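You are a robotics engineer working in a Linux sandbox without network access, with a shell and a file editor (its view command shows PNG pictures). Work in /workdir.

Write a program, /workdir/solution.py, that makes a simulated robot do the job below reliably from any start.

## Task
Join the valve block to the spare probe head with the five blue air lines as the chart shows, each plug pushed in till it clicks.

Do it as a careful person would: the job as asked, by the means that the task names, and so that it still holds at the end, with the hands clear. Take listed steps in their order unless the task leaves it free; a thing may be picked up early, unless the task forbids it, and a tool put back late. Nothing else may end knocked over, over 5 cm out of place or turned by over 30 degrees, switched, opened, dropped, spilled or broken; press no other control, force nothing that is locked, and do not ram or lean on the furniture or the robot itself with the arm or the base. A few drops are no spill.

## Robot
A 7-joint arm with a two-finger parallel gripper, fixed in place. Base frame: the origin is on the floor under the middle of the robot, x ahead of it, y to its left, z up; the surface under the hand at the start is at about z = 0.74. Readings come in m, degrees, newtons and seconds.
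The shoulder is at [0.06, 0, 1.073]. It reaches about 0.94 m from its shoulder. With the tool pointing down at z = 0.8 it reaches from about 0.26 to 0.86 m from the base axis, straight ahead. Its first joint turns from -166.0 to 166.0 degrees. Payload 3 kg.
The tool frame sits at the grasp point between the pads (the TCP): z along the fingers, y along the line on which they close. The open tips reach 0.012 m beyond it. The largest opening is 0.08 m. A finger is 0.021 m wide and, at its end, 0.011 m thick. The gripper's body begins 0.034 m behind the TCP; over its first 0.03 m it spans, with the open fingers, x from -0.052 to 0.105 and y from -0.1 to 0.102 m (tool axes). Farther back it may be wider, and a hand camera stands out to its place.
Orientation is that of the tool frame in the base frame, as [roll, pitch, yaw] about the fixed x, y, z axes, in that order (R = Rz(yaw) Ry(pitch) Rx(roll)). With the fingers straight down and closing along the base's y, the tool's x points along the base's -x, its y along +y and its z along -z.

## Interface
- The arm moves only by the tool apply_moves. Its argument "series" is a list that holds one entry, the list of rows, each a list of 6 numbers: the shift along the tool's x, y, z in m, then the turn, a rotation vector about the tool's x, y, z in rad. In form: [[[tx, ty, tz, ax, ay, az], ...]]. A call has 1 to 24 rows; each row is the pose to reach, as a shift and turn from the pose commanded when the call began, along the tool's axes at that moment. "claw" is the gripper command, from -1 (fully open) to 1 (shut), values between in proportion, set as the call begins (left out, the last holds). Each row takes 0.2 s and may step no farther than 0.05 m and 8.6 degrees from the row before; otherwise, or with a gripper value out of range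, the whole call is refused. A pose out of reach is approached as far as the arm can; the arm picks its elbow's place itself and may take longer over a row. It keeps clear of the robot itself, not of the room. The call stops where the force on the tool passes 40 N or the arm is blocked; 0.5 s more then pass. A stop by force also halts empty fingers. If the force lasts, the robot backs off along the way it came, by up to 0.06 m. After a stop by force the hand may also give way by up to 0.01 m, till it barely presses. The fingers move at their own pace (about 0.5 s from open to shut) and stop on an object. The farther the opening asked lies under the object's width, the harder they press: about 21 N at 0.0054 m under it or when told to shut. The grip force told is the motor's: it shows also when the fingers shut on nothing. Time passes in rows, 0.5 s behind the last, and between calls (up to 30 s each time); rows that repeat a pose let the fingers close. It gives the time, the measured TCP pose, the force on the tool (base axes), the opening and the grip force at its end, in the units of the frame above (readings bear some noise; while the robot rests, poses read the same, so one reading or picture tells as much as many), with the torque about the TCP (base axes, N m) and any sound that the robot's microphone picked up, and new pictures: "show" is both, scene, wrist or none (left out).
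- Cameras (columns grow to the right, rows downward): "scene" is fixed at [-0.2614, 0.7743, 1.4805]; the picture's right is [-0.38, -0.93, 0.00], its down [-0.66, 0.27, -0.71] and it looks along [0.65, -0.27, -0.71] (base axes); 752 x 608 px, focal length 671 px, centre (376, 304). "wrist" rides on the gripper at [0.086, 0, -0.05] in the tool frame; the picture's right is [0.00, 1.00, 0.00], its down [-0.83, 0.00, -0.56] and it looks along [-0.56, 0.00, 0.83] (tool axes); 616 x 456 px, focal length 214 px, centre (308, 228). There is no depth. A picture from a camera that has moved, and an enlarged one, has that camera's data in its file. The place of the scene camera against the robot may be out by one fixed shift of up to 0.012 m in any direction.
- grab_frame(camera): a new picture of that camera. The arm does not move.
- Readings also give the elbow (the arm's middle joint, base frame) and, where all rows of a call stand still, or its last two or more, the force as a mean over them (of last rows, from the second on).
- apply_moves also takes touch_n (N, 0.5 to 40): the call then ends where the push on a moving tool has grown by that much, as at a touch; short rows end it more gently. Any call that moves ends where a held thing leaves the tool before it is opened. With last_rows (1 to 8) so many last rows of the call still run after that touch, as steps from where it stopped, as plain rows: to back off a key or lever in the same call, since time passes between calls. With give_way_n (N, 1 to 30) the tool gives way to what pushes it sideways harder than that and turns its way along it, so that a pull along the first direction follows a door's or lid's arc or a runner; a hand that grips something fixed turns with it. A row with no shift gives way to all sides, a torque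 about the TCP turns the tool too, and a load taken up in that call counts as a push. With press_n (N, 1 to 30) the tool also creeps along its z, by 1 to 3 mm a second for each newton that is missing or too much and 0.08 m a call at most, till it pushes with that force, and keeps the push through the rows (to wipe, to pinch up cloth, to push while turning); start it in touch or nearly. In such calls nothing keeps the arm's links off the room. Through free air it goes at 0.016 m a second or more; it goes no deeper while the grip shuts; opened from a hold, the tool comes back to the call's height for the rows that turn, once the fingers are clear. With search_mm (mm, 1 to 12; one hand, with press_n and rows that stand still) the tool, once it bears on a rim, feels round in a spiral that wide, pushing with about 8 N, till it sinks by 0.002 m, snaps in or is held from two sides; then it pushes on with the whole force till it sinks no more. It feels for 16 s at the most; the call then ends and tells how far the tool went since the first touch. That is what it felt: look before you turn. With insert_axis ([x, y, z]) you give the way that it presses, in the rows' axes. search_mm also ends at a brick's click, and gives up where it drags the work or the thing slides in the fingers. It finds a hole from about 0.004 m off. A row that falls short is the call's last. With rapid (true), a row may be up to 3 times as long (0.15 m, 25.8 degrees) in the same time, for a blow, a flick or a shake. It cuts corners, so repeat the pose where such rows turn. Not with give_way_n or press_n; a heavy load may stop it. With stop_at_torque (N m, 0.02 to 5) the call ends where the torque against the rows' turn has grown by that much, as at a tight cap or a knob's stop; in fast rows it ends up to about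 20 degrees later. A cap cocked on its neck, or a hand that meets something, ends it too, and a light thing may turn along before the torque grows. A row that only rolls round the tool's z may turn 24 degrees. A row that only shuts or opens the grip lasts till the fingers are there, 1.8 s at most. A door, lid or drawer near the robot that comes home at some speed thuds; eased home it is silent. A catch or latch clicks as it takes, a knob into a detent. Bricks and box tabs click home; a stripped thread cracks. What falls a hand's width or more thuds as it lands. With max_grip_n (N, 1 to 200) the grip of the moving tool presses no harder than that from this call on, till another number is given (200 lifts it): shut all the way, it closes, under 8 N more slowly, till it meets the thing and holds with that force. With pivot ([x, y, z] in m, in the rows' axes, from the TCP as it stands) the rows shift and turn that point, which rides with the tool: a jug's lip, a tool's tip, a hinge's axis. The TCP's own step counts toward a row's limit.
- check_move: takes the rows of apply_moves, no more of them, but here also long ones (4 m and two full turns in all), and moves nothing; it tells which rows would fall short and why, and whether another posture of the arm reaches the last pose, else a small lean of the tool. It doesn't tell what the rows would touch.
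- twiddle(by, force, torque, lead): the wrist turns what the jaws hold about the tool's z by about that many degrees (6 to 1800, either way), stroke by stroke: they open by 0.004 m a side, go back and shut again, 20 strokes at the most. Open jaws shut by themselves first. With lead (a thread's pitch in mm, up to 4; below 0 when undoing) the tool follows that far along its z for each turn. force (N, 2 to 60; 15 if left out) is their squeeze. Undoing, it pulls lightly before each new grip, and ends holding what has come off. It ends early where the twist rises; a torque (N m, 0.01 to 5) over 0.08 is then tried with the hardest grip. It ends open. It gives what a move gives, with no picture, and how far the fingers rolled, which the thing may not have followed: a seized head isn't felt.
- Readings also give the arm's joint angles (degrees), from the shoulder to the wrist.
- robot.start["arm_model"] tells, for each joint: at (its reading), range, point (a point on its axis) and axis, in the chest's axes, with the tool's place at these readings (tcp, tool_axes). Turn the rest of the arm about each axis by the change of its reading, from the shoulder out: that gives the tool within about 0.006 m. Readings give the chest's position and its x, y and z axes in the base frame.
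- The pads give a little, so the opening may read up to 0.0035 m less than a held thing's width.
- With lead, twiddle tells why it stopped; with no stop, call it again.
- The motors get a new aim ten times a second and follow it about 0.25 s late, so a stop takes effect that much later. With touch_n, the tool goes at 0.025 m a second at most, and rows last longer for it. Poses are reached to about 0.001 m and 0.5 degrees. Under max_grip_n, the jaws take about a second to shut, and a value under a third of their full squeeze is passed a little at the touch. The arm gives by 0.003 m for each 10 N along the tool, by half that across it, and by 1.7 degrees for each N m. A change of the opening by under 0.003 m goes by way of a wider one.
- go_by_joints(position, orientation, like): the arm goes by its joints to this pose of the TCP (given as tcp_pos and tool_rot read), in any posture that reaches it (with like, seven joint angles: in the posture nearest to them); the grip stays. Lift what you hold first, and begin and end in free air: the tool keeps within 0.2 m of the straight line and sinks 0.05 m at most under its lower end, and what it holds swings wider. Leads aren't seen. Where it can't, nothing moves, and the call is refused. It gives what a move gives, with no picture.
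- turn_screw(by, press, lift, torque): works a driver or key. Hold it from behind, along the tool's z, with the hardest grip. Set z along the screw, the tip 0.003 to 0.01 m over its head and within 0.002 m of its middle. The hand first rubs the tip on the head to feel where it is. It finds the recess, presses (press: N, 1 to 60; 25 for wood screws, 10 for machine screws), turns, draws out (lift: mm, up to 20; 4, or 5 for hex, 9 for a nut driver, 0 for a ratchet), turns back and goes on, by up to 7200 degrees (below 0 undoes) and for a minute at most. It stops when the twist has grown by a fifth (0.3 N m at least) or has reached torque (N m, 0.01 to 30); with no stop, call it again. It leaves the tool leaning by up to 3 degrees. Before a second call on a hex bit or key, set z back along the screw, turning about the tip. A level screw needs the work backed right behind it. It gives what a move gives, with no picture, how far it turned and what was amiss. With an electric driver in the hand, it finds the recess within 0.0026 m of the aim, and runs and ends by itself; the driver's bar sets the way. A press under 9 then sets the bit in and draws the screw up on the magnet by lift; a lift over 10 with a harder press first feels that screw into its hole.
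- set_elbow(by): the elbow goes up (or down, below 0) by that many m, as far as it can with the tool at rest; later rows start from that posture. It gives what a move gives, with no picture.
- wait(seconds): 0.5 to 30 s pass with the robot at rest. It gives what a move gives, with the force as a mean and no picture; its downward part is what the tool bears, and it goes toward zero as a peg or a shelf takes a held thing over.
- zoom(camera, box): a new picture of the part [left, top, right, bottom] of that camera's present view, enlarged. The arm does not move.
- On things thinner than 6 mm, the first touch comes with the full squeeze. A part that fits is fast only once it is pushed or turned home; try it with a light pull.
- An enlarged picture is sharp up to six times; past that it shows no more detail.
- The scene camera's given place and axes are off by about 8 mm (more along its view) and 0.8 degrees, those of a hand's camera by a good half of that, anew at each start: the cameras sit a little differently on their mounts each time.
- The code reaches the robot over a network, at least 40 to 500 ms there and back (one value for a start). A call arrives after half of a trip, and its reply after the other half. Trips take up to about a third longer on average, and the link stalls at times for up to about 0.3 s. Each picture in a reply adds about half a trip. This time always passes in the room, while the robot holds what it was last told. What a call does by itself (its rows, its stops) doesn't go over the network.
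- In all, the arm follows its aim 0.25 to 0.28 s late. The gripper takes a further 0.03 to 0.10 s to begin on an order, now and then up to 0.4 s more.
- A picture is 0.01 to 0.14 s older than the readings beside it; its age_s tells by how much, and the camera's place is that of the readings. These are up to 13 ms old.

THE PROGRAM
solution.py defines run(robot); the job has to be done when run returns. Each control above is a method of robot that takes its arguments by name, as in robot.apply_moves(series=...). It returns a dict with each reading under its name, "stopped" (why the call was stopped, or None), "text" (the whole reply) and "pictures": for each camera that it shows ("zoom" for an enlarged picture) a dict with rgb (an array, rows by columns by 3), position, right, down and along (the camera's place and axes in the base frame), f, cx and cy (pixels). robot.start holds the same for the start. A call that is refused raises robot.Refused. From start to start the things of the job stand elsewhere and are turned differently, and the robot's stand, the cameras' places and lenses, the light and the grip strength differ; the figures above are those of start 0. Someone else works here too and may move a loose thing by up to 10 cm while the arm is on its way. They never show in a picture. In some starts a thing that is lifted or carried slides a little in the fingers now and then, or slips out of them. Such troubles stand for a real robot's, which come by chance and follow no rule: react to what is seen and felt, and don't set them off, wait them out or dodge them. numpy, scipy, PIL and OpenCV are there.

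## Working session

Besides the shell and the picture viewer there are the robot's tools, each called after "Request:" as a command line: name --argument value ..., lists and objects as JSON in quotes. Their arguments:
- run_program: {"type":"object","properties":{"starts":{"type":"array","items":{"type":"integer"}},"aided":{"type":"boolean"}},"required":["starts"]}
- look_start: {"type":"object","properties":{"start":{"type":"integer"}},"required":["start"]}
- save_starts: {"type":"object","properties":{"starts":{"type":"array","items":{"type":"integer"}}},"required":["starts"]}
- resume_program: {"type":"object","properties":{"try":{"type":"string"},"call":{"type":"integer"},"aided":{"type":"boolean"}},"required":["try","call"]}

Start 0 reads:
time: 0.0
tcp_pos: [0.3677, 0.3566, 1.1074]
tool_rot: [-180.0, 0.0, 180.0]
wrist_force: [-0.1, -0.8, -0.6]
moment: [0.0, -0.05, 0.02]
finger_gap: 0.0802
finger_force: 0.0
joint angles: [47.4, -14.7, 1.7, 129.3, 0.5, 65.3, 48.9]
elbow: [0.0572, -0.0018, 1.4036]
chest position: [0.0, 0.0001, 1.0733]
chest axes: [[1.0, 0.0, 0.0], [0.0, 1.0, 0.0], [0.0, 0.0, 1.0]]
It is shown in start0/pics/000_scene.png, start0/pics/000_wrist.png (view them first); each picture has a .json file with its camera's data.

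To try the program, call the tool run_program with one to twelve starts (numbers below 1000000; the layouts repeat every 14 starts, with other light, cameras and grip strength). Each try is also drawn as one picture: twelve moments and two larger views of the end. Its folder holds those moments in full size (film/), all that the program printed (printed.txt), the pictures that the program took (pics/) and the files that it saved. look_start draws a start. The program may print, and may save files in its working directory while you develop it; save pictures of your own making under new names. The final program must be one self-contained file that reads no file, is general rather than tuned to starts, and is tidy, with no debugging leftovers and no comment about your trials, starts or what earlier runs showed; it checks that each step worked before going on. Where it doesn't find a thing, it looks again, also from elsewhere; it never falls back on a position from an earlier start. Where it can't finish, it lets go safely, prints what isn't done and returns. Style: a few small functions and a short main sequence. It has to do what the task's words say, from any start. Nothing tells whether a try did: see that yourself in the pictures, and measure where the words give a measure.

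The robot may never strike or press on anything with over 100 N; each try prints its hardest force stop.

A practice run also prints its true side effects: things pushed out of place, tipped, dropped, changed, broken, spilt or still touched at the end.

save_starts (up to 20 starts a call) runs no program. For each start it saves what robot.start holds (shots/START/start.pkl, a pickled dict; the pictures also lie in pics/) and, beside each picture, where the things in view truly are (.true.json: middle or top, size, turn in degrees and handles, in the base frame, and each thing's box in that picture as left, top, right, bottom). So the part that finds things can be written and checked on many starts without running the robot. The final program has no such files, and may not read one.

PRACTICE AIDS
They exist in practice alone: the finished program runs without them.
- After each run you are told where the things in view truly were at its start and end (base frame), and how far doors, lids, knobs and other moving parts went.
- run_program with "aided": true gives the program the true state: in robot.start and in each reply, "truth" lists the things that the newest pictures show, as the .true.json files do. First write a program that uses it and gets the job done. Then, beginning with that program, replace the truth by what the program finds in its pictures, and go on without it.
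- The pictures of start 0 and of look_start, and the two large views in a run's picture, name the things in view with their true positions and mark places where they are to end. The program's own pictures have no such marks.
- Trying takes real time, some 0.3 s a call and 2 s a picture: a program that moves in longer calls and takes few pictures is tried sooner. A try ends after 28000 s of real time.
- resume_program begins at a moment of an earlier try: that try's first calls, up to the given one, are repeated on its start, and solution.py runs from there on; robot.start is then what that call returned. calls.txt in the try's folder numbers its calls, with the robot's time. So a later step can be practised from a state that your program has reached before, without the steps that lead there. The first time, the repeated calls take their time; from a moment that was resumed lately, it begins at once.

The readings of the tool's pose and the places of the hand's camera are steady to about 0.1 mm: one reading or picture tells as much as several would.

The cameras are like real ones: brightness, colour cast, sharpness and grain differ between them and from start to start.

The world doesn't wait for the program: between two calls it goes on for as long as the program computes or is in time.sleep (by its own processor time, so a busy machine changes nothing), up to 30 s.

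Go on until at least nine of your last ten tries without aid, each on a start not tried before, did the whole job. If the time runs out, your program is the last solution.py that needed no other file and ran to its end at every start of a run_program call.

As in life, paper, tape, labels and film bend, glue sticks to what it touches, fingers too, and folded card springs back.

```bash
cd /workdir; ls -laR . | head -50; cat start0/pics/*.json; nproc; free -g; python3 -c "import cv2, scipy, numpy; print(cv2.__version__, scipy.__version__, numpy.__version__)"
```

```text
.:
total 16
drwxr-xr-x  4 agent agent 4096 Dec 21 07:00 .
drwxr-xr-x 22 root  root  4096 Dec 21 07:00 ..
drwxr-xr-x  2 agent agent 4096 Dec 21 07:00 pics
drwxr-xr-x  3 agent agent 4096 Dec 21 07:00 start0

./pics:
total 8
drwxr-xr-x 2 agent agent 4096 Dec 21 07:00 .
drwxr-xr-x 4 agent agent 4096 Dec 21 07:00 ..

./start0:
total 12
drwxr-xr-x 3 agent agent 4096 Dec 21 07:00 .
drwxr-xr-x 4 agent agent 4096 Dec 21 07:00 ..
drwxr-xr-x 2 agent agent 4096 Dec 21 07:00 pics

./start0/pics:
total 1056
drwxr-xr-x 2 agent agent   4096 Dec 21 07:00 .
drwxr-xr-x 3 agent agent   4096 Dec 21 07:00 ..
-rw-r--r-- 1 agent agent    199 Jan  1  1970 000_scene.json
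-rw-r--r-- 1 agent agent 673132 Jan  1  1970 000_scene.png
-rw-r--r-- 1 agent agent    196 Jan  1  1970 000_wrist.json
-rw-r--r-- 1 agent agent 388028 Jan  1  1970 000_wrist.png
{"position": [-0.2614, 0.7743, 1.4805], "right": [-0.3781, -0.9258, 0.0], "down": [-0.655, 0.2675, -0.7068], "along": [0.6543, -0.2672, -0.7075], "f": 670.7, "cx": 376.0, "cy": 304.0, "age_s": 0.116}{"position": [0.2812, 0.3568, 1.1573], "right": [-0.0013, 1.0, -0.0001], "down": [0.8268, 0.0011, 0.5625], "along": [0.5625, 0.0007, -0.8268], "f": 213.9, "cx": 308.0, "cy": 228.0, "age_s": 0.118}2
               total        used        free      shared  buff/cache   available
Mem:               3           0           3           0           0           3
Swap:              0           0           0
4.12.0 1.16.1 2.3.5
```

View /workdir/start0/pics/000_scene.png

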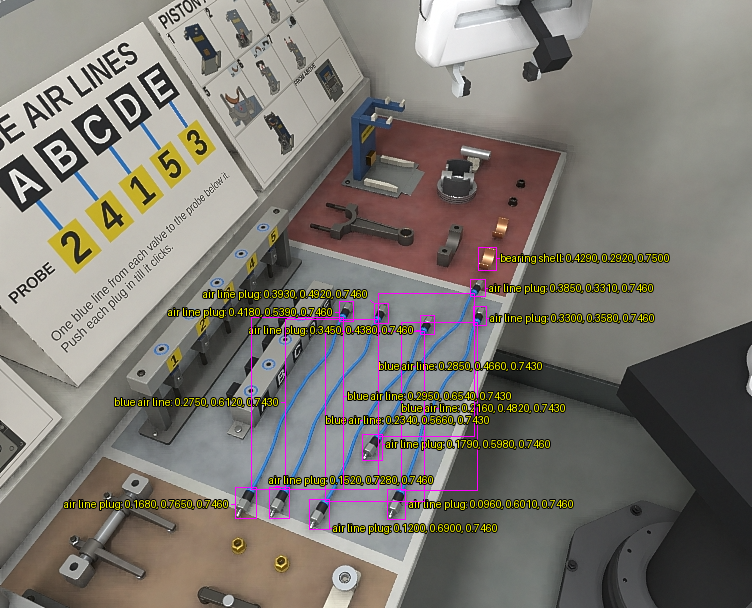

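View /workdir/start0/pics/000_wrist.png

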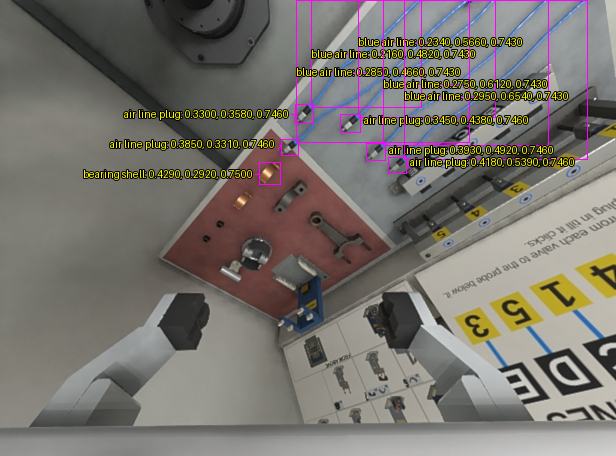

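Request:
save_starts --starts '[0,1,2,3,4,5,6,7,8,9,10,11,12,13,14,15,16,17,18,19]'

```text
shots/0: start.pkl, pics/000_scene.true.json, pics/000_wrist.true.json
shots/1: start.pkl, pics/000_scene.true.json, pics/000_wrist.true.json
shots/2: start.pkl, pics/000_scene.true.json, pics/000_wrist.true.json
shots/3: start.pkl, pics/000_scene.true.json, pics/000_wrist.true.json
shots/4: start.pkl, pics/000_scene.true.json, pics/000_wrist.true.json
shots/5: start.pkl, pics/000_scene.true.json, pics/000_wrist.true.json
shots/6: start.pkl, pics/000_scene.true.json, pics/000_wrist.true.json
shots/7: start.pkl, pics/000_scene.true.json, pics/000_wrist.true.json
shots/8: start.pkl, pics/000_scene.true.json, pics/000_wrist.true.json
shots/9: start.pkl, pics/000_scene.true.json, pics/000_wrist.true.json
shots/10: start.pkl, pics/000_scene.true.json, pics/000_wrist.true.json
shots/11: start.pkl, pics/000_scene.true.json, pics/000_wrist.true.json
shots/12: start.pkl, pics/000_scene.true.json, pics/000_wrist.true.json
shots/13: start.pkl, pics/000_scene.true.json, pics/000_wrist.true.json
shots/14: start.pkl, pics/000_scene.true.json, pics/000_wrist.true.json
shots/15: start.pkl, pics/000_scene.true.json, pics/000_wrist.true.json
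shots/16: start.pkl, pics/000_scene.true.json, pics/000_wrist.true.json
shots/17: start.pkl, pics/000_scene.true.json, pics/000_wrist.true.json
shots/18: start.pkl, pics/000_scene.true.json, pics/000_wrist.true.json
shots/19: start.pkl, pics/000_scene.true.json, pics/000_wrist.true.json
```

```bash
cd /workdir; ls -la shots/0 shots/0/pics; cat shots/0/pics/000_scene.true.json; echo; python3 -c "
import pickle
d=pickle.load(open('shots/0/start.pkl','rb'))
for k,v in d.items():
    if k!='pictures': print(k, repr(v))
print({k:{a:(b if a!='rgb' else b.shape) for a,b in v.items()} for k,v in d['pictures'].items()})
"
python3 -c "
import pickle
for i in range(20):
    d=pickle.load(open(f'shots/{i}/start.pkl','rb'))
    print(i,d['tcp_pos'],d['tool_rot'],d['pictures']['scene']['position'],d['pictures']['scene']['along'],d['pictures']['scene']['f'],d['pictures']['wrist']['f'],d['pictures']['scene']['rgb'].shape,d['pictures']['wrist']['rgb'].shape)
"; pip list 2>/dev/null; fc-list | head
```

```text
shots/0:
total 2180
drwxr-xr-x  3 agent agent    4096 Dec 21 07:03 .
drwxr-xr-x 22 agent agent    4096 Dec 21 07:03 ..
drwxr-xr-x  2 agent agent    4096 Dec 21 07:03 pics
-rw-r--r--  1 agent agent 2217023 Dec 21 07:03 start.pkl

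shots/0/pics:
total 1048
drwxr-xr-x 2 agent agent   4096 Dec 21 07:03 .
drwxr-xr-x 3 agent agent   4096 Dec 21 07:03 ..
-rw-r--r-- 1 agent agent    199 Jan  1  1970 000_scene.json
-rw-r--r-- 1 agent agent 659582 Jan  1  1970 000_scene.png
-rw-r--r-- 1 agent agent   2993 Jan  1  1970 000_scene.true.json
-rw-r--r-- 1 agent agent    196 Jan  1  1970 000_wrist.json
-rw-r--r-- 1 agent agent 383473 Jan  1  1970 000_wrist.png
-rw-r--r-- 1 agent agent   2838 Jan  1  1970 000_wrist.true.json
{"time_s": 0.0, "things": [{"name": "blue air line", "centre": [0.216, 0.482, 0.743], "corners": [[0.319, 0.371, 0.746], [0.319, 0.371, 0.746], [0.108, 0.589, 0.746], [0.108, 0.589, 0.746]], "top_z": 0.746, "box": [401, 322, 477, 490]}, {"name": "air line plug", "centre": [0.096, 0.601, 0.746], "size": [0.013, 0.015, 0.038], "yaw": 132.0, "tilt": 90, "foot_top_z": [0.74, 0.753], "box": [387, 489, 405, 519]}, {"name": "air line plug", "centre": [0.33, 0.358, 0.746], "size": [0.013, 0.015, 0.038], "yaw": 126.0, "tilt": 90, "foot_top_z": [0.74, 0.753], "box": [473, 306, 486, 325]}, {"name": "blue air line", "centre": [0.285, 0.466, 0.743], "corners": [[0.375, 0.344, 0.746], [0.375, 0.344, 0.746], [0.189, 0.585, 0.746], [0.189, 0.585, 0.746]], "top_z": 0.746, "box": [378, 293, 474, 436]}, {"name": "air line plug", "centre": [0.179, 0.598, 0.746], "size": [0.013, 0.015, 0.038], "yaw": 126.0, "tilt": 90, "foot_top_z": [0.74, 0.753], "box": [362, 434, 382, 460]}, {"name": "air line plug", "centre": [0.385, 0.331, 0.746], "size": [0.013, 0.015, 0.038], "yaw": 120.0, "tilt": 90, "foot_top_z": [0.74, 0.753], "box": [470, 279, 485, 296]}, {"name": "blue air line", "centre": [0.234, 0.566, 0.743], "corners": [[0.334, 0.451, 0.746], [0.334, 0.451, 0.746], [0.131, 0.677, 0.746], [0.131, 0.677, 0.746]], "top_z":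 0.746, "box": [325, 331, 424, 501]}, {"name": "air line plug", "centre": [0.12, 0.69, 0.746], "size": [0.013, 0.015, 0.038], "yaw": 130.0, "tilt": 90, "foot_top_z": [0.74, 0.753], "box": [309, 499, 329, 529]}, {"name": "air line plug", "centre": [0.345, 0.438, 0.746], "size": [0.013, 0.015, 0.038], "yaw": 124.0, "tilt": 90, "foot_top_z": [0.74, 0.753], "box": [420, 315, 434, 334]}, {"name": "blue air line", "centre": [0.275, 0.612, 0.743], "corners": [[0.164, 0.717, 0.746], [0.381, 0.504, 0.746], [0.381, 0.504, 0.746], [0.164, 0.717, 0.746]], "top_z": 0.746, "box": [285, 319, 378, 489]}, {"name": "air line plug", "centre": [0.152, 0.728, 0.746], "size": [0.013, 0.015, 0.038], "yaw": 134.0, "tilt": 90, "foot_top_z": [0.74, 0.753], "box": [269, 487, 289, 518]}, {"name": "air line plug", "centre": [0.393, 0.492, 0.746], "size": [0.013, 0.015, 0.038], "yaw": 128.0, "tilt": 90, "foot_top_z": [0.74, 0.753], "box": [374, 303, 388, 323]}, {"name": "blue air line", "centre": [0.295, 0.654, 0.743], "corners": [[0.18, 0.754, 0.746], [0.406, 0.55, 0.746], [0.406, 0.55, 0.746], [0.18, 0.754, 0.746]], "top_z": 0.746, "box": [251, 317, 343, 489]}, {"name": "air line plug", "centre": [0.168, 0.765, 0.746], "size": [0.013, 0.015, 0.038], "yaw": 136.0, "tilt": 90, "foot_top_z": [0.74, 0.753], "box": [235, 487, 256, 518]}, {"name": "air line plug", "centre": [0.418, 0.539, 0.746], "size": [0.013, 0.015, 0.038], "yaw": 130.0, "tilt": 90, "foot_top_z": [0.74, 0.753], "box": [339, 301, 353, 321]}, {"name": "bearing shell", "centre": [0.429, 0.292, 0.75], "size": [0.043, 0.017, 0.021], "yaw": -45.0, "tilt": 0, "foot_top_z": [0.74, 0.761], "box": [478, 247, 496, 270]}]}
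stopped None
text 'time: 0.0\ntcp_pos: [0.3677, 0.3566, 1.1074]\ntool_rot: [-180.0, 0.0, 180.0]\nwrist_force: [-0.1, -0.8, -0.6]\nmoment: [0.0, -0.05, 0.02]\nfinger_gap: 0.0802\nfinger_force: 0.0\njoint angles: [47.4, -14.7, 1.7, 129.3, 0.5, 65.3, 48.9]\nelbow: [0.0572, -0.0018, 1.4036]\nchest position: [0.0, 0.0001, 1.0733]\nchest axes: [[1.0, 0.0, 0.0], [0.0, 1.0, 0.0], [0.0, 0.0, 1.0]]'
time 0.0
tcp_pos [0.3677, 0.3566, 1.1074]
tool_rot [-180.0, 0.0, 180.0]
wrist_force [-0.1, -0.8, -0.6]
moment [0.0, -0.05, 0.02]
finger_gap 0.0802
finger_force 0.0
joint angles [47.4, -14.7, 1.7, 129.3, 0.5, 65.3, 48.9]
elbow [0.0572, -0.0018, 1.4036]
chest position [0.0, 0.0001, 1.0733]
chest axes [[1.0, 0.0, 0.0], [0.0, 1.0, 0.0], [0.0, 0.0, 1.0]]
arm_model {'at': [47.42, -14.69, 1.68, 129.35, 0.47, 65.35, 48.86], 'range': [[-164.0, 164.0], [-99.0, 99.0], [-164.0, 164.0], [6.0, 174.0], [-164.0, 164.0], [-33.0, 179.0], [-209.0, 119.0]], 'point': [[0.06, 0.0, 0.0], [0.06, 0.0, 0.0], [0.0058, -0.059, 0.3057], [0.058, 0.0014, 0.3266], [0.3097, 0.2905, 0.2413], [0.3097, 0.2905, 0.2413], [0.3676, 0.3568, 0.1343]], 'axis': [[0.0, 0.0, 1.0], [-0.7364, 0.6766, 0.0], [-0.1715, -0.1867, 0.9673], [-0.7553, 0.6554, -0.0074], [0.5979, 0.6843, -0.4173], [-0.7531, 0.658, 0.0], [-0.0001, -0.0002, -1.0]], 'slides': [False, False, False, False, False, False, False], 'tcp': [0.3676, 0.3568, 0.0343], 'tool_axes': [[-1.0, 0.0, 0.0001], [0.0, 1.0, -0.0002], [-0.0001, -0.0002, -1.0]]}
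{'scene': {'position': array([-0.2614,  0.7743,  1.4805]), 'right': array([-0.3781, -0.9258,  0.    ]), 'down': array([-0.655 ,  0.2675, -0.7068]), 'along': array([ 0.6543, -0.2672, -0.7075]), 'f': 670.7, 'cx': 376.0, 'cy': 304.0, 'age_s': 0.116, 'rgb': (608, 752, 3)}, 'wrist': {'position': array([0.2812, 0.3568, 1.1573]), 'right': array([-1.3e-03,  1.0e+00, -1.0e-04]), 'down': array([0.8268, 0.0011, 0.5625]), 'along': array([ 5.625e-01,  7.000e-04, -8.268e-01]), 'f': 213.9, 'cx': 308.0, 'cy': 228.0, 'age_s': 0.118, 'rgb': (456, 616, 3)}}
0 [0.3677, 0.3566, 1.1074] [-180.0, 0.0, 180.0] [-0.2614  0.7743  1.4805] [ 0.6543 -0.2672 -0.7075] 670.7 213.9 (608, 752, 3) (456, 616, 3)
1 [-0.0019, 0.464, 1.0738] [-180.0, 0.0, 180.0] [ 0.2345 -0.0702  1.4312] [-0.1236  0.7694 -0.6266] 713.1 213.9 (608, 752, 3) (456, 616, 3)
2 [-0.0963, 0.4755, 1.0944] [179.9, 0.0, -180.0] [-0.6901  0.9889  1.6682] [ 0.6508 -0.3861 -0.6538] 835.2 213.9 (608, 752, 3) (456, 616, 3)
3 [0.3219, 0.3633, 1.0932] [-180.0, 0.0, 180.0] [-0.1792  1.0564  1.5011] [ 0.4745 -0.7221 -0.5035] 835.2 213.9 (608, 752, 3) (456, 616, 3)
4 [0.197, 0.3586, 1.1112] [180.0, 0.0, -180.0] [ 0.3554 -0.1454  1.3722] [-0.1486  0.8179 -0.5559] 713.2 213.9 (608, 752, 3) (456, 616, 3)
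5 [-0.2461, 0.4895, 1.0288] [180.0, 0.0, -180.0] [-0.2635  0.7448  1.5916] [ 0.5022 -0.2358 -0.832 ] 752.7 213.9 (608, 752, 3) (456, 616, 3)
6 [-0.1114, 0.4724, 1.1109] [-180.0, 0.0, 180.0] [ 0.1968 -0.0502  1.5025] [-0.1154  0.6906 -0.714 ] 718.9 213.9 (608, 752, 3) (456, 616, 3)
7 [0.0705, 0.5455, 1.1041] [180.0, 0.0, -180.0] [0.3038 0.0136 1.5865] [-0.1217  0.5809 -0.8048] 722.0 213.9 (608, 752, 3) (456, 616, 3)
8 [0.479, 0.2896, 1.0373] [-180.0, 0.0, -180.0] [-0.2715  0.6645  1.5866] [ 0.5426 -0.2382 -0.8055] 662.4 213.9 (608, 752, 3) (456, 616, 3)
9 [-0.1706, 0.4579, 1.0686] [-180.0, 0.0, 180.0] [0.3647 0.0693 1.5379] [-0.3123  0.5392 -0.7821] 661.9 213.9 (608, 752, 3) (456, 616, 3)
10 [0.4171, 0.2546, 1.1091] [-180.0, 0.0, -180.0] [-0.3665  0.7184  1.4927] [ 0.644  -0.3    -0.7038] 623.7 213.9 (608, 752, 3) (456, 616, 3)
11 [0.2612, 0.4505, 1.0491] [-180.0, 0.0, 180.0] [-0.515   0.5631  1.3365] [ 0.8544 -0.0201 -0.5192] 723.1 213.9 (608, 752, 3) (456, 616, 3)
12 [0.4557, 0.224, 1.0689] [-180.0, 0.0, 180.0] [-0.1969  0.6404  1.6031] [ 0.5225 -0.2017 -0.8284] 657.0 213.9 (608, 752, 3) (456, 616, 3)
13 [0.0938, 0.552, 1.093] [-180.0, 0.0, -180.0] [-0.4966  0.731   1.4773] [ 0.6801 -0.2177 -0.7   ] 685.7 213.9 (608, 752, 3) (456, 616, 3)
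14 [0.3842, 0.2965, 1.1133] [-180.0, 0.0, 180.0] [-0.3006  0.722   1.4595] [ 0.7073 -0.21   -0.675 ] 690.4 213.9 (608, 752, 3) (456, 616, 3)
15 [0.1877, 0.4591, 1.1109] [180.0, 0.0, -180.0] [-0.5077  0.8076  1.4089] [ 0.7392 -0.2987 -0.6036] 715.8 213.9 (608, 752, 3) (456, 616, 3)
16 [-0.1324, 0.4667, 1.0762] [180.0, 0.0, 180.0] [0.3639 0.1095 1.5693] [-0.3055  0.4966 -0.8125] 653.2 213.9 (608, 752, 3) (456, 616, 3)
17 [0.2021, 0.3915, 1.093] [-180.0, 0.0, -180.0] [0.26   0.6765 1.5846] [ 0.1498 -0.545  -0.8249] 681.4 213.9 (608, 752, 3) (456, 616, 3)
18 [-0.124, 0.4553, 1.042] [-180.0, 0.0, 180.0] [-0.2628  0.7885  1.5241] [ 0.5928 -0.2931 -0.7501] 744.1 213.9 (608, 752, 3) (456, 616, 3)
19 [0.1388, 0.3764, 1.1084] [180.0, 0.0, 180.0] [-0.5204  0.7049  1.3432] [ 0.7923 -0.2736 -0.5453] 680.6 213.9 (608, 752, 3) (456, 616, 3)bash: fc-list: command not found
```

View /workdir/v/m0.png

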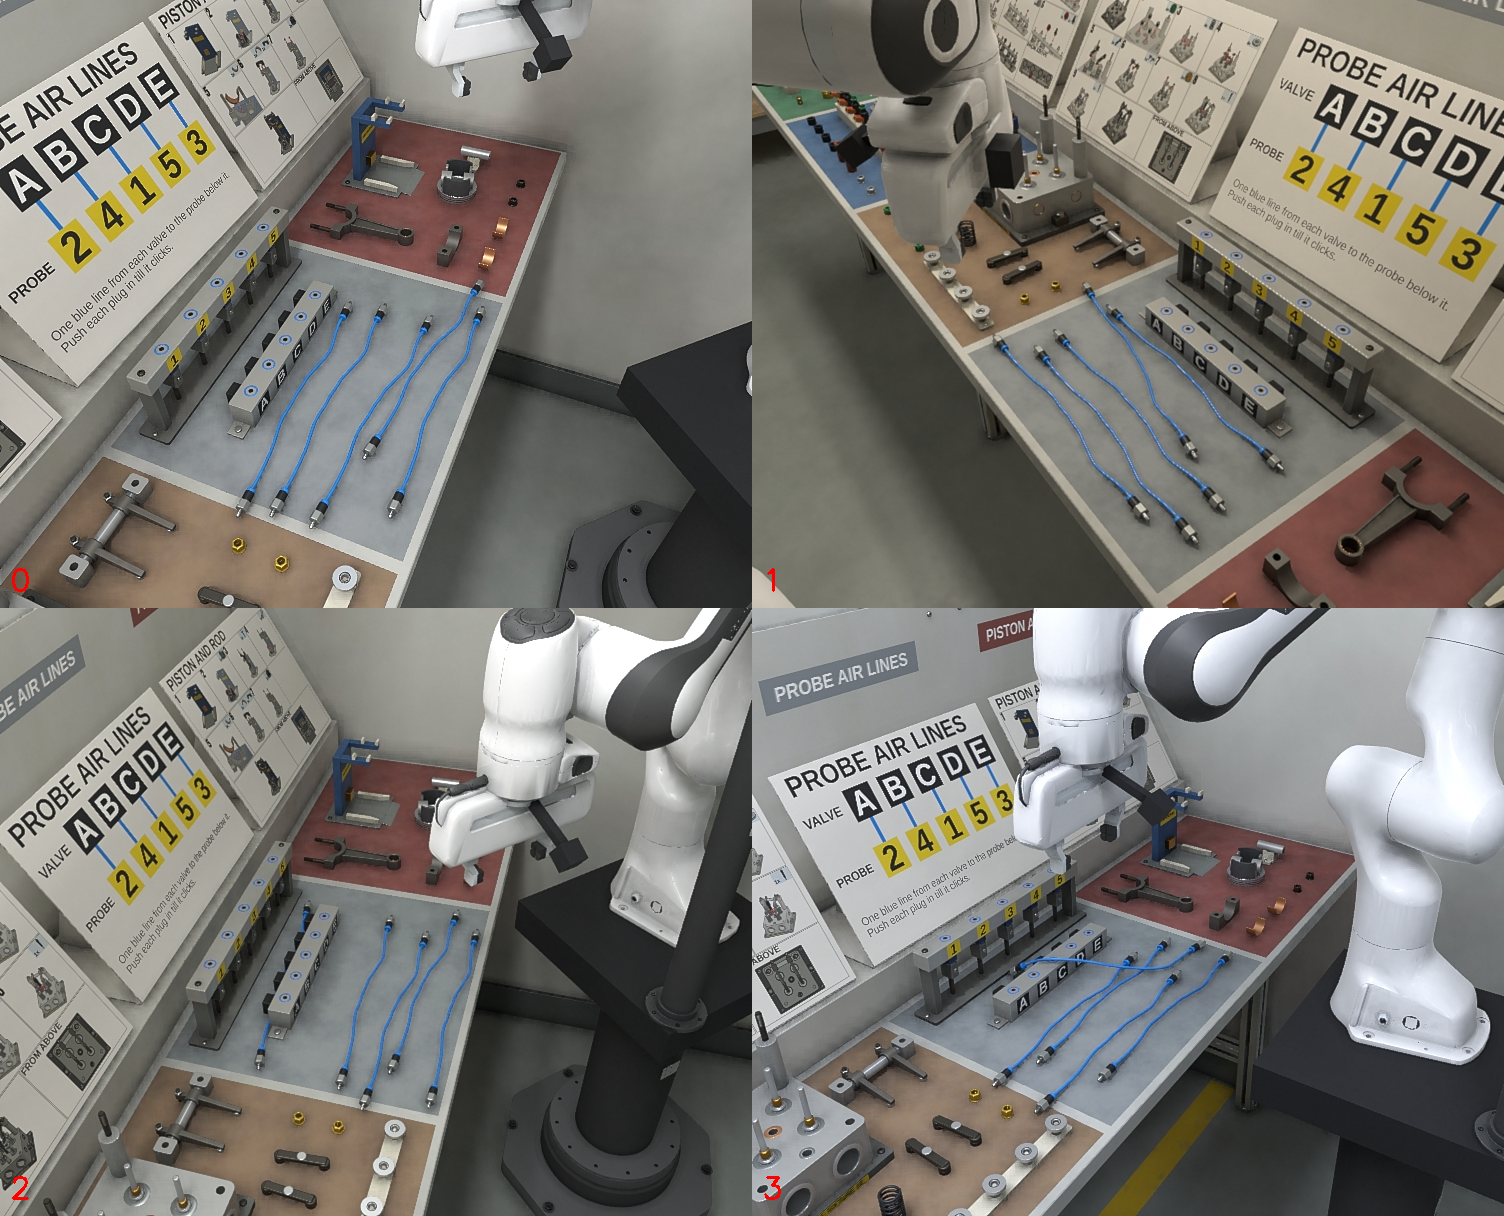

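View /workdir/v/m1.png

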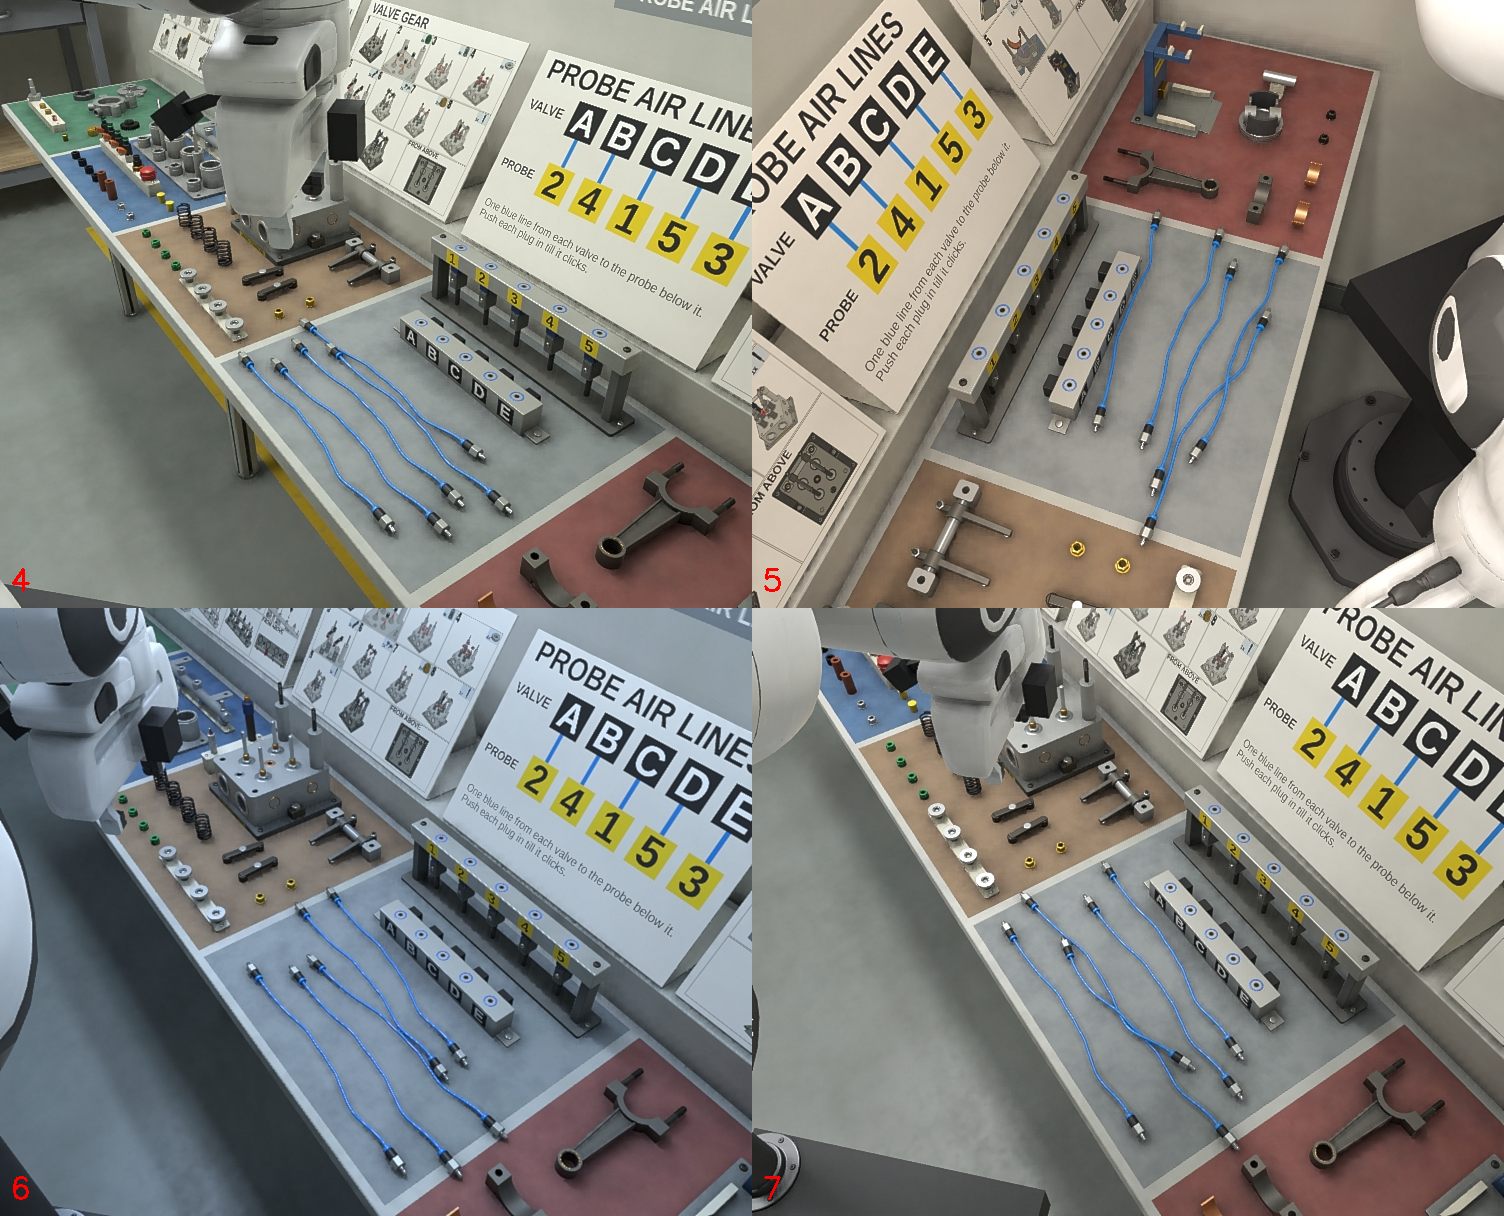

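View /workdir/v/m2.png

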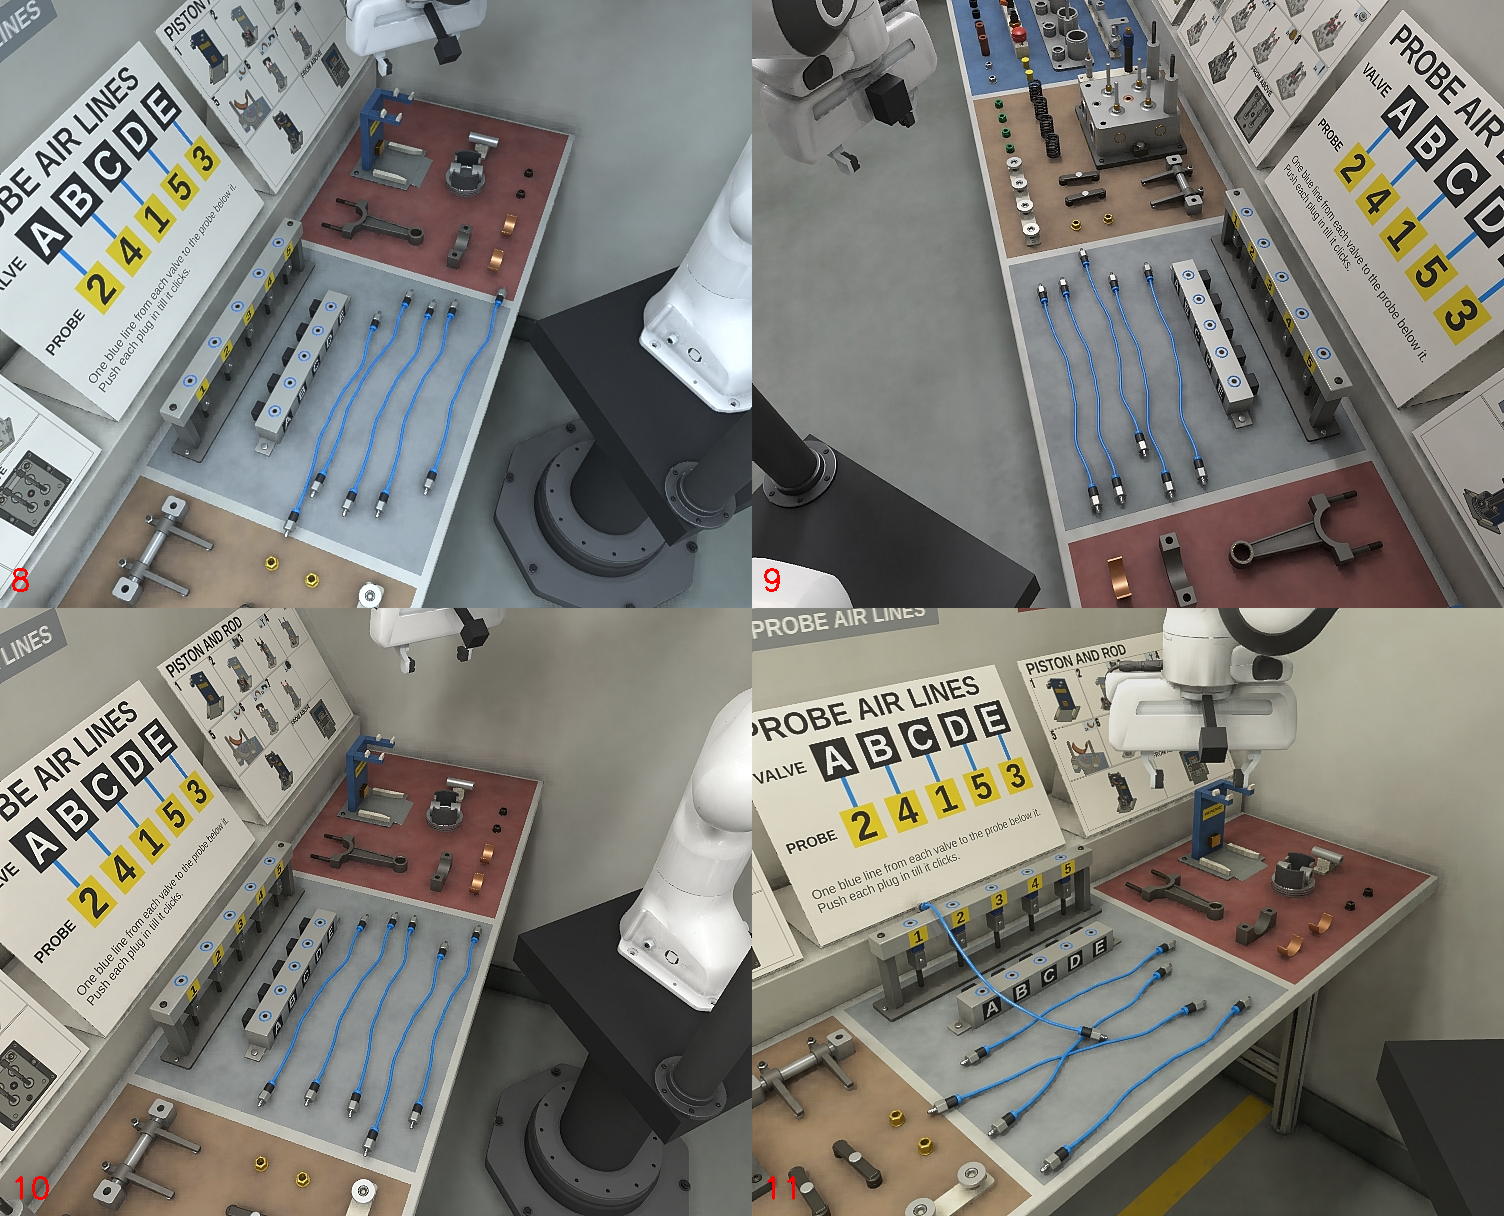

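```bash
cd /workdir; python3 -c "
import cv2, numpy as np
ims=[]
for i in range(12,20):
    im=cv2.imread(f'shots/{i}/pics/000_scene.png'); cv2.putText(im,str(i),(10,590),0,1,(0,0,255),2); ims.append(im[150:])
cv2.imwrite(f'v/m3.png',np.vstack([np.hstack(ims[:2]),np.hstack(ims[2:4]),np.hstack(ims[4:6]),np.hstack(ims[6:8])]))
"; python3 -c "
import json
for i in range(20):
    d={}
    for c in ('scene','wrist'):
        for t in json.load(open(f'shots/{i}/pics/000_{c}.true.json'))['things']:
            d[(t['name'],tuple(t['centre']))]=t
    print(i,[ (t['centre'],t['yaw'],t['tilt']) for t in d.values() if t['name']=='air line plug' and (t['centre'][2]>0.747 or t['tilt']!=90)], len([1 for t in d.values() if t['name']=='air line plug']), set(t['name'] for t in d.values()))
"
```

```text
0 [] 10 {'air line plug', 'bearing shell', 'blue air line'}
1 [] 10 {'air line plug', 'spring retainer', 'blue air line'}
2 [] 10 {'air line plug', 'spring retainer', 'blue air line'}
3 [([0.574, 0.223, 0.753], 167.0, 52)] 10 {'air line plug', 'spring retainer', 'blue air line'}
4 [] 10 {'air line plug', 'bearing shell', 'blue air line'}
5 [] 10 {'air line plug', 'spring retainer', 'blue air line'}
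6 [] 10 {'air line plug', 'spring retainer', 'blue air line'}
7 [([0.291, 0.4, 0.747], -24.0, 87)] 10 {'air line plug', 'spring retainer', 'blue air line'}
8 [] 10 {'air line plug', 'connecting rod', 'blue air line'}
9 [] 10 {'air line plug', 'spring retainer', 'blue air line'}
10 [] 10 {'air line plug', 'blue air line', 'rod cap'}
11 [([0.349, 0.81, 0.831], 127.0, 58), ([0.178, 0.575, 0.749], -17.0, 76)] 10 {'air line plug', 'blue air line', 'rod cap'}
12 [([0.15, 0.562, 0.747], -42.0, 87)] 10 {'air line plug', 'blue air line', 'rod cap'}
13 [([-0.041, 0.464, 0.746], -135.0, 87)] 10 {'air line plug', 'air line chart', 'blue air line'}
14 [] 10 {'air line plug', 'bearing shell', 'blue air line'}
15 [] 10 {'air line plug', 'blue air line', 'rod cap'}
16 [] 10 {'air line plug', 'spring retainer', 'blue air line'}
17 [([0.574, 0.224, 0.753], 167.0, 52)] 10 {'air line plug', 'spring retainer', 'blue air line'}
18 [] 10 {'air line plug', 'spring retainer', 'blue air line'}
19 [] 10 {'air line plug', 'bearing shell', 'blue air line'}
```

View /workdir/v/m3.png

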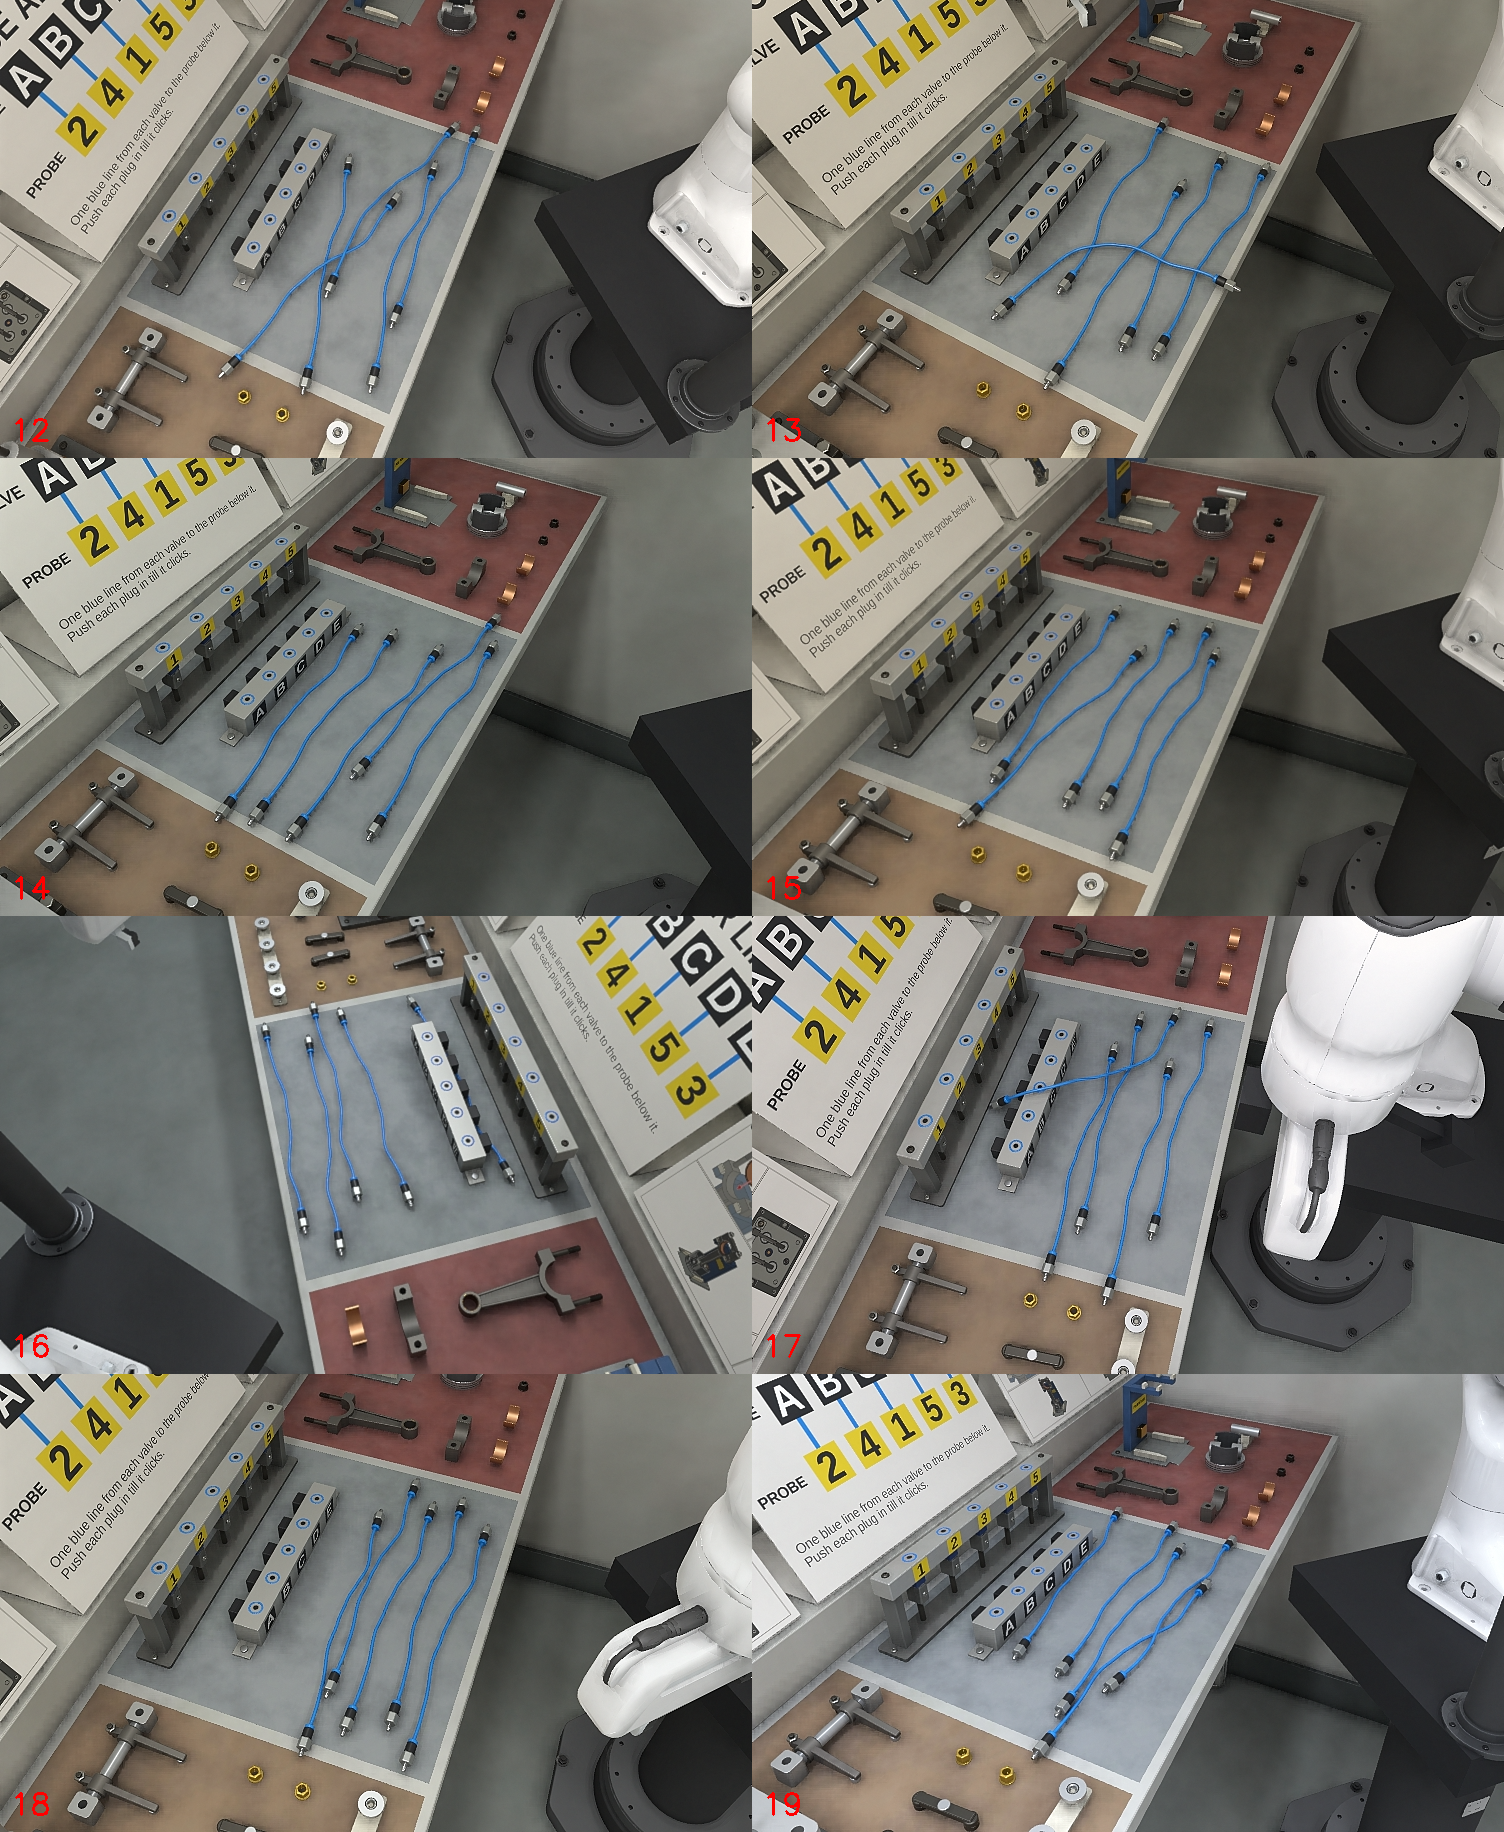

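```bash
cd /workdir; mkdir -p dev; cat > dev/base.py <<'EOF'
import numpy as np, cv2, pickle, time
from scipy.spatial.transform import Rotation as Rot

def pose_of(r):
    return np.array(r['tcp_pos'],float), Rot.from_euler('xyz', r['tool_rot'], degrees=True).as_matrix()

def unit(v):
    v=np.asarray(v,float); return v/np.linalg.norm(v)

def project(c,P):
    d=np.asarray(P,float)-c['position']
    z=d@c['along']
    return np.stack([c['cx']+c['f']*(d@c['right'])/z, c['cy']+c['f']*(d@c['down'])/z],-1)

def ray(c,uv):
    uv=np.asarray(uv,float)
    return ((uv[...,0:1]-c['cx'])/c['f'])*c['right']+((uv[...,1:2]-c['cy'])/c['f'])*c['down']+c['along']

def onplane(c,uv,z):
    d=ray(c,uv); return c['position']+d*((z-c['position'][2])/d[...,2:3])

class Arm:
    def __init__(s,robot):
        s.robot=robot; s.r=robot.start; s.p,s.R=pose_of(s.r)
    def move(s,p,R=None,step=0.045,ang=8.0,hold=0,**kw):
        R=s.R if R is None else R
        p=np.asarray(p,float)
        while True:
            dp=s.R.T@(p-s.p); rv=Rot.from_matrix(s.R.T@R).as_rotvec()
            n=max(1,int(np.ceil(max(np.linalg.norm(dp)/step,np.degrees(np.linalg.norm(rv))/ang))))
            m=min(n,24-hold)
            rows=[list(np.r_[dp,rv]*(i+1)/n) for i in range(m)]
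            if m==n: rows+=[rows[-1]]*hold
            s.r=s.robot.apply_moves(series=[rows],**kw)
            if s.r['stopped']:
                print('STOP',s.r['text']); s.p,s.R=pose_of(s.r); return s.r
            s.p=s.p+s.R@(dp*m/n); s.R=s.R@Rot.from_rotvec(rv*m/n).as_matrix()
            if m==n: return s.r
def toolR(z,x):
    z=unit(z); x=unit(np.asarray(x,float)-z*(z@np.asarray(x,float))); return np.stack([x,np.cross(z,x),z],1)
EOF
cat dev/base.py > solution.py; cat >> solution.py <<'EOF'

def run(robot):
    a=Arm(robot); pics=[]
    print(robot.start.get('truth'))
    def z(cam,box):
        t=time.time()
        r=robot.zoom(camera=cam,box=box); p=r['pictures']['zoom']; pics.append((cam,p,a.r['tcp_pos'],a.r['tool_rot']))
        print(cam,box,p['rgb'].shape,p['f'],p['cx'],p['cy'],time.time()-t,{k:v for k,v in r.items() if k not in('pictures','truth')})
    z('scene',[110,190,360,460])
    z('scene',[220,440,345,540])
    # bench axes
    u=unit([0.70,-0.71,0]); v=np.array([-u[1],u[0],0]); c=np.array([0.30,0.60,0.74])
    R=toolR(-np.array([0,0,1.])*0.83+v*0.56*-1, -v)
    for off,h in ((0,0.25),(-0.1,0.15),(0.1,0.15)):
        R=toolR([0,0,-1.],-v)
        t=time.time()
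        r=a.move(c+u*off+[0,0,h],R,hold=2,show='both'); print(r['text'],time.time()-t)
        pics.append(('wrist',r['pictures']['wrist'],r['tcp_pos'],r['tool_rot']))
        pics.append(('scene',r['pictures']['scene'],r['tcp_pos'],r['tool_rot']))
        z('wrist',[154,50,462,278])
    z('wrist',[0,0,616,456])
    z('wrist',[258,100,358,176])
    z('wrist',[200,100,400,150])
    pickle.dump(pics,open('ex1.pkl','wb'))
EOF
```

```text
(no output)
```

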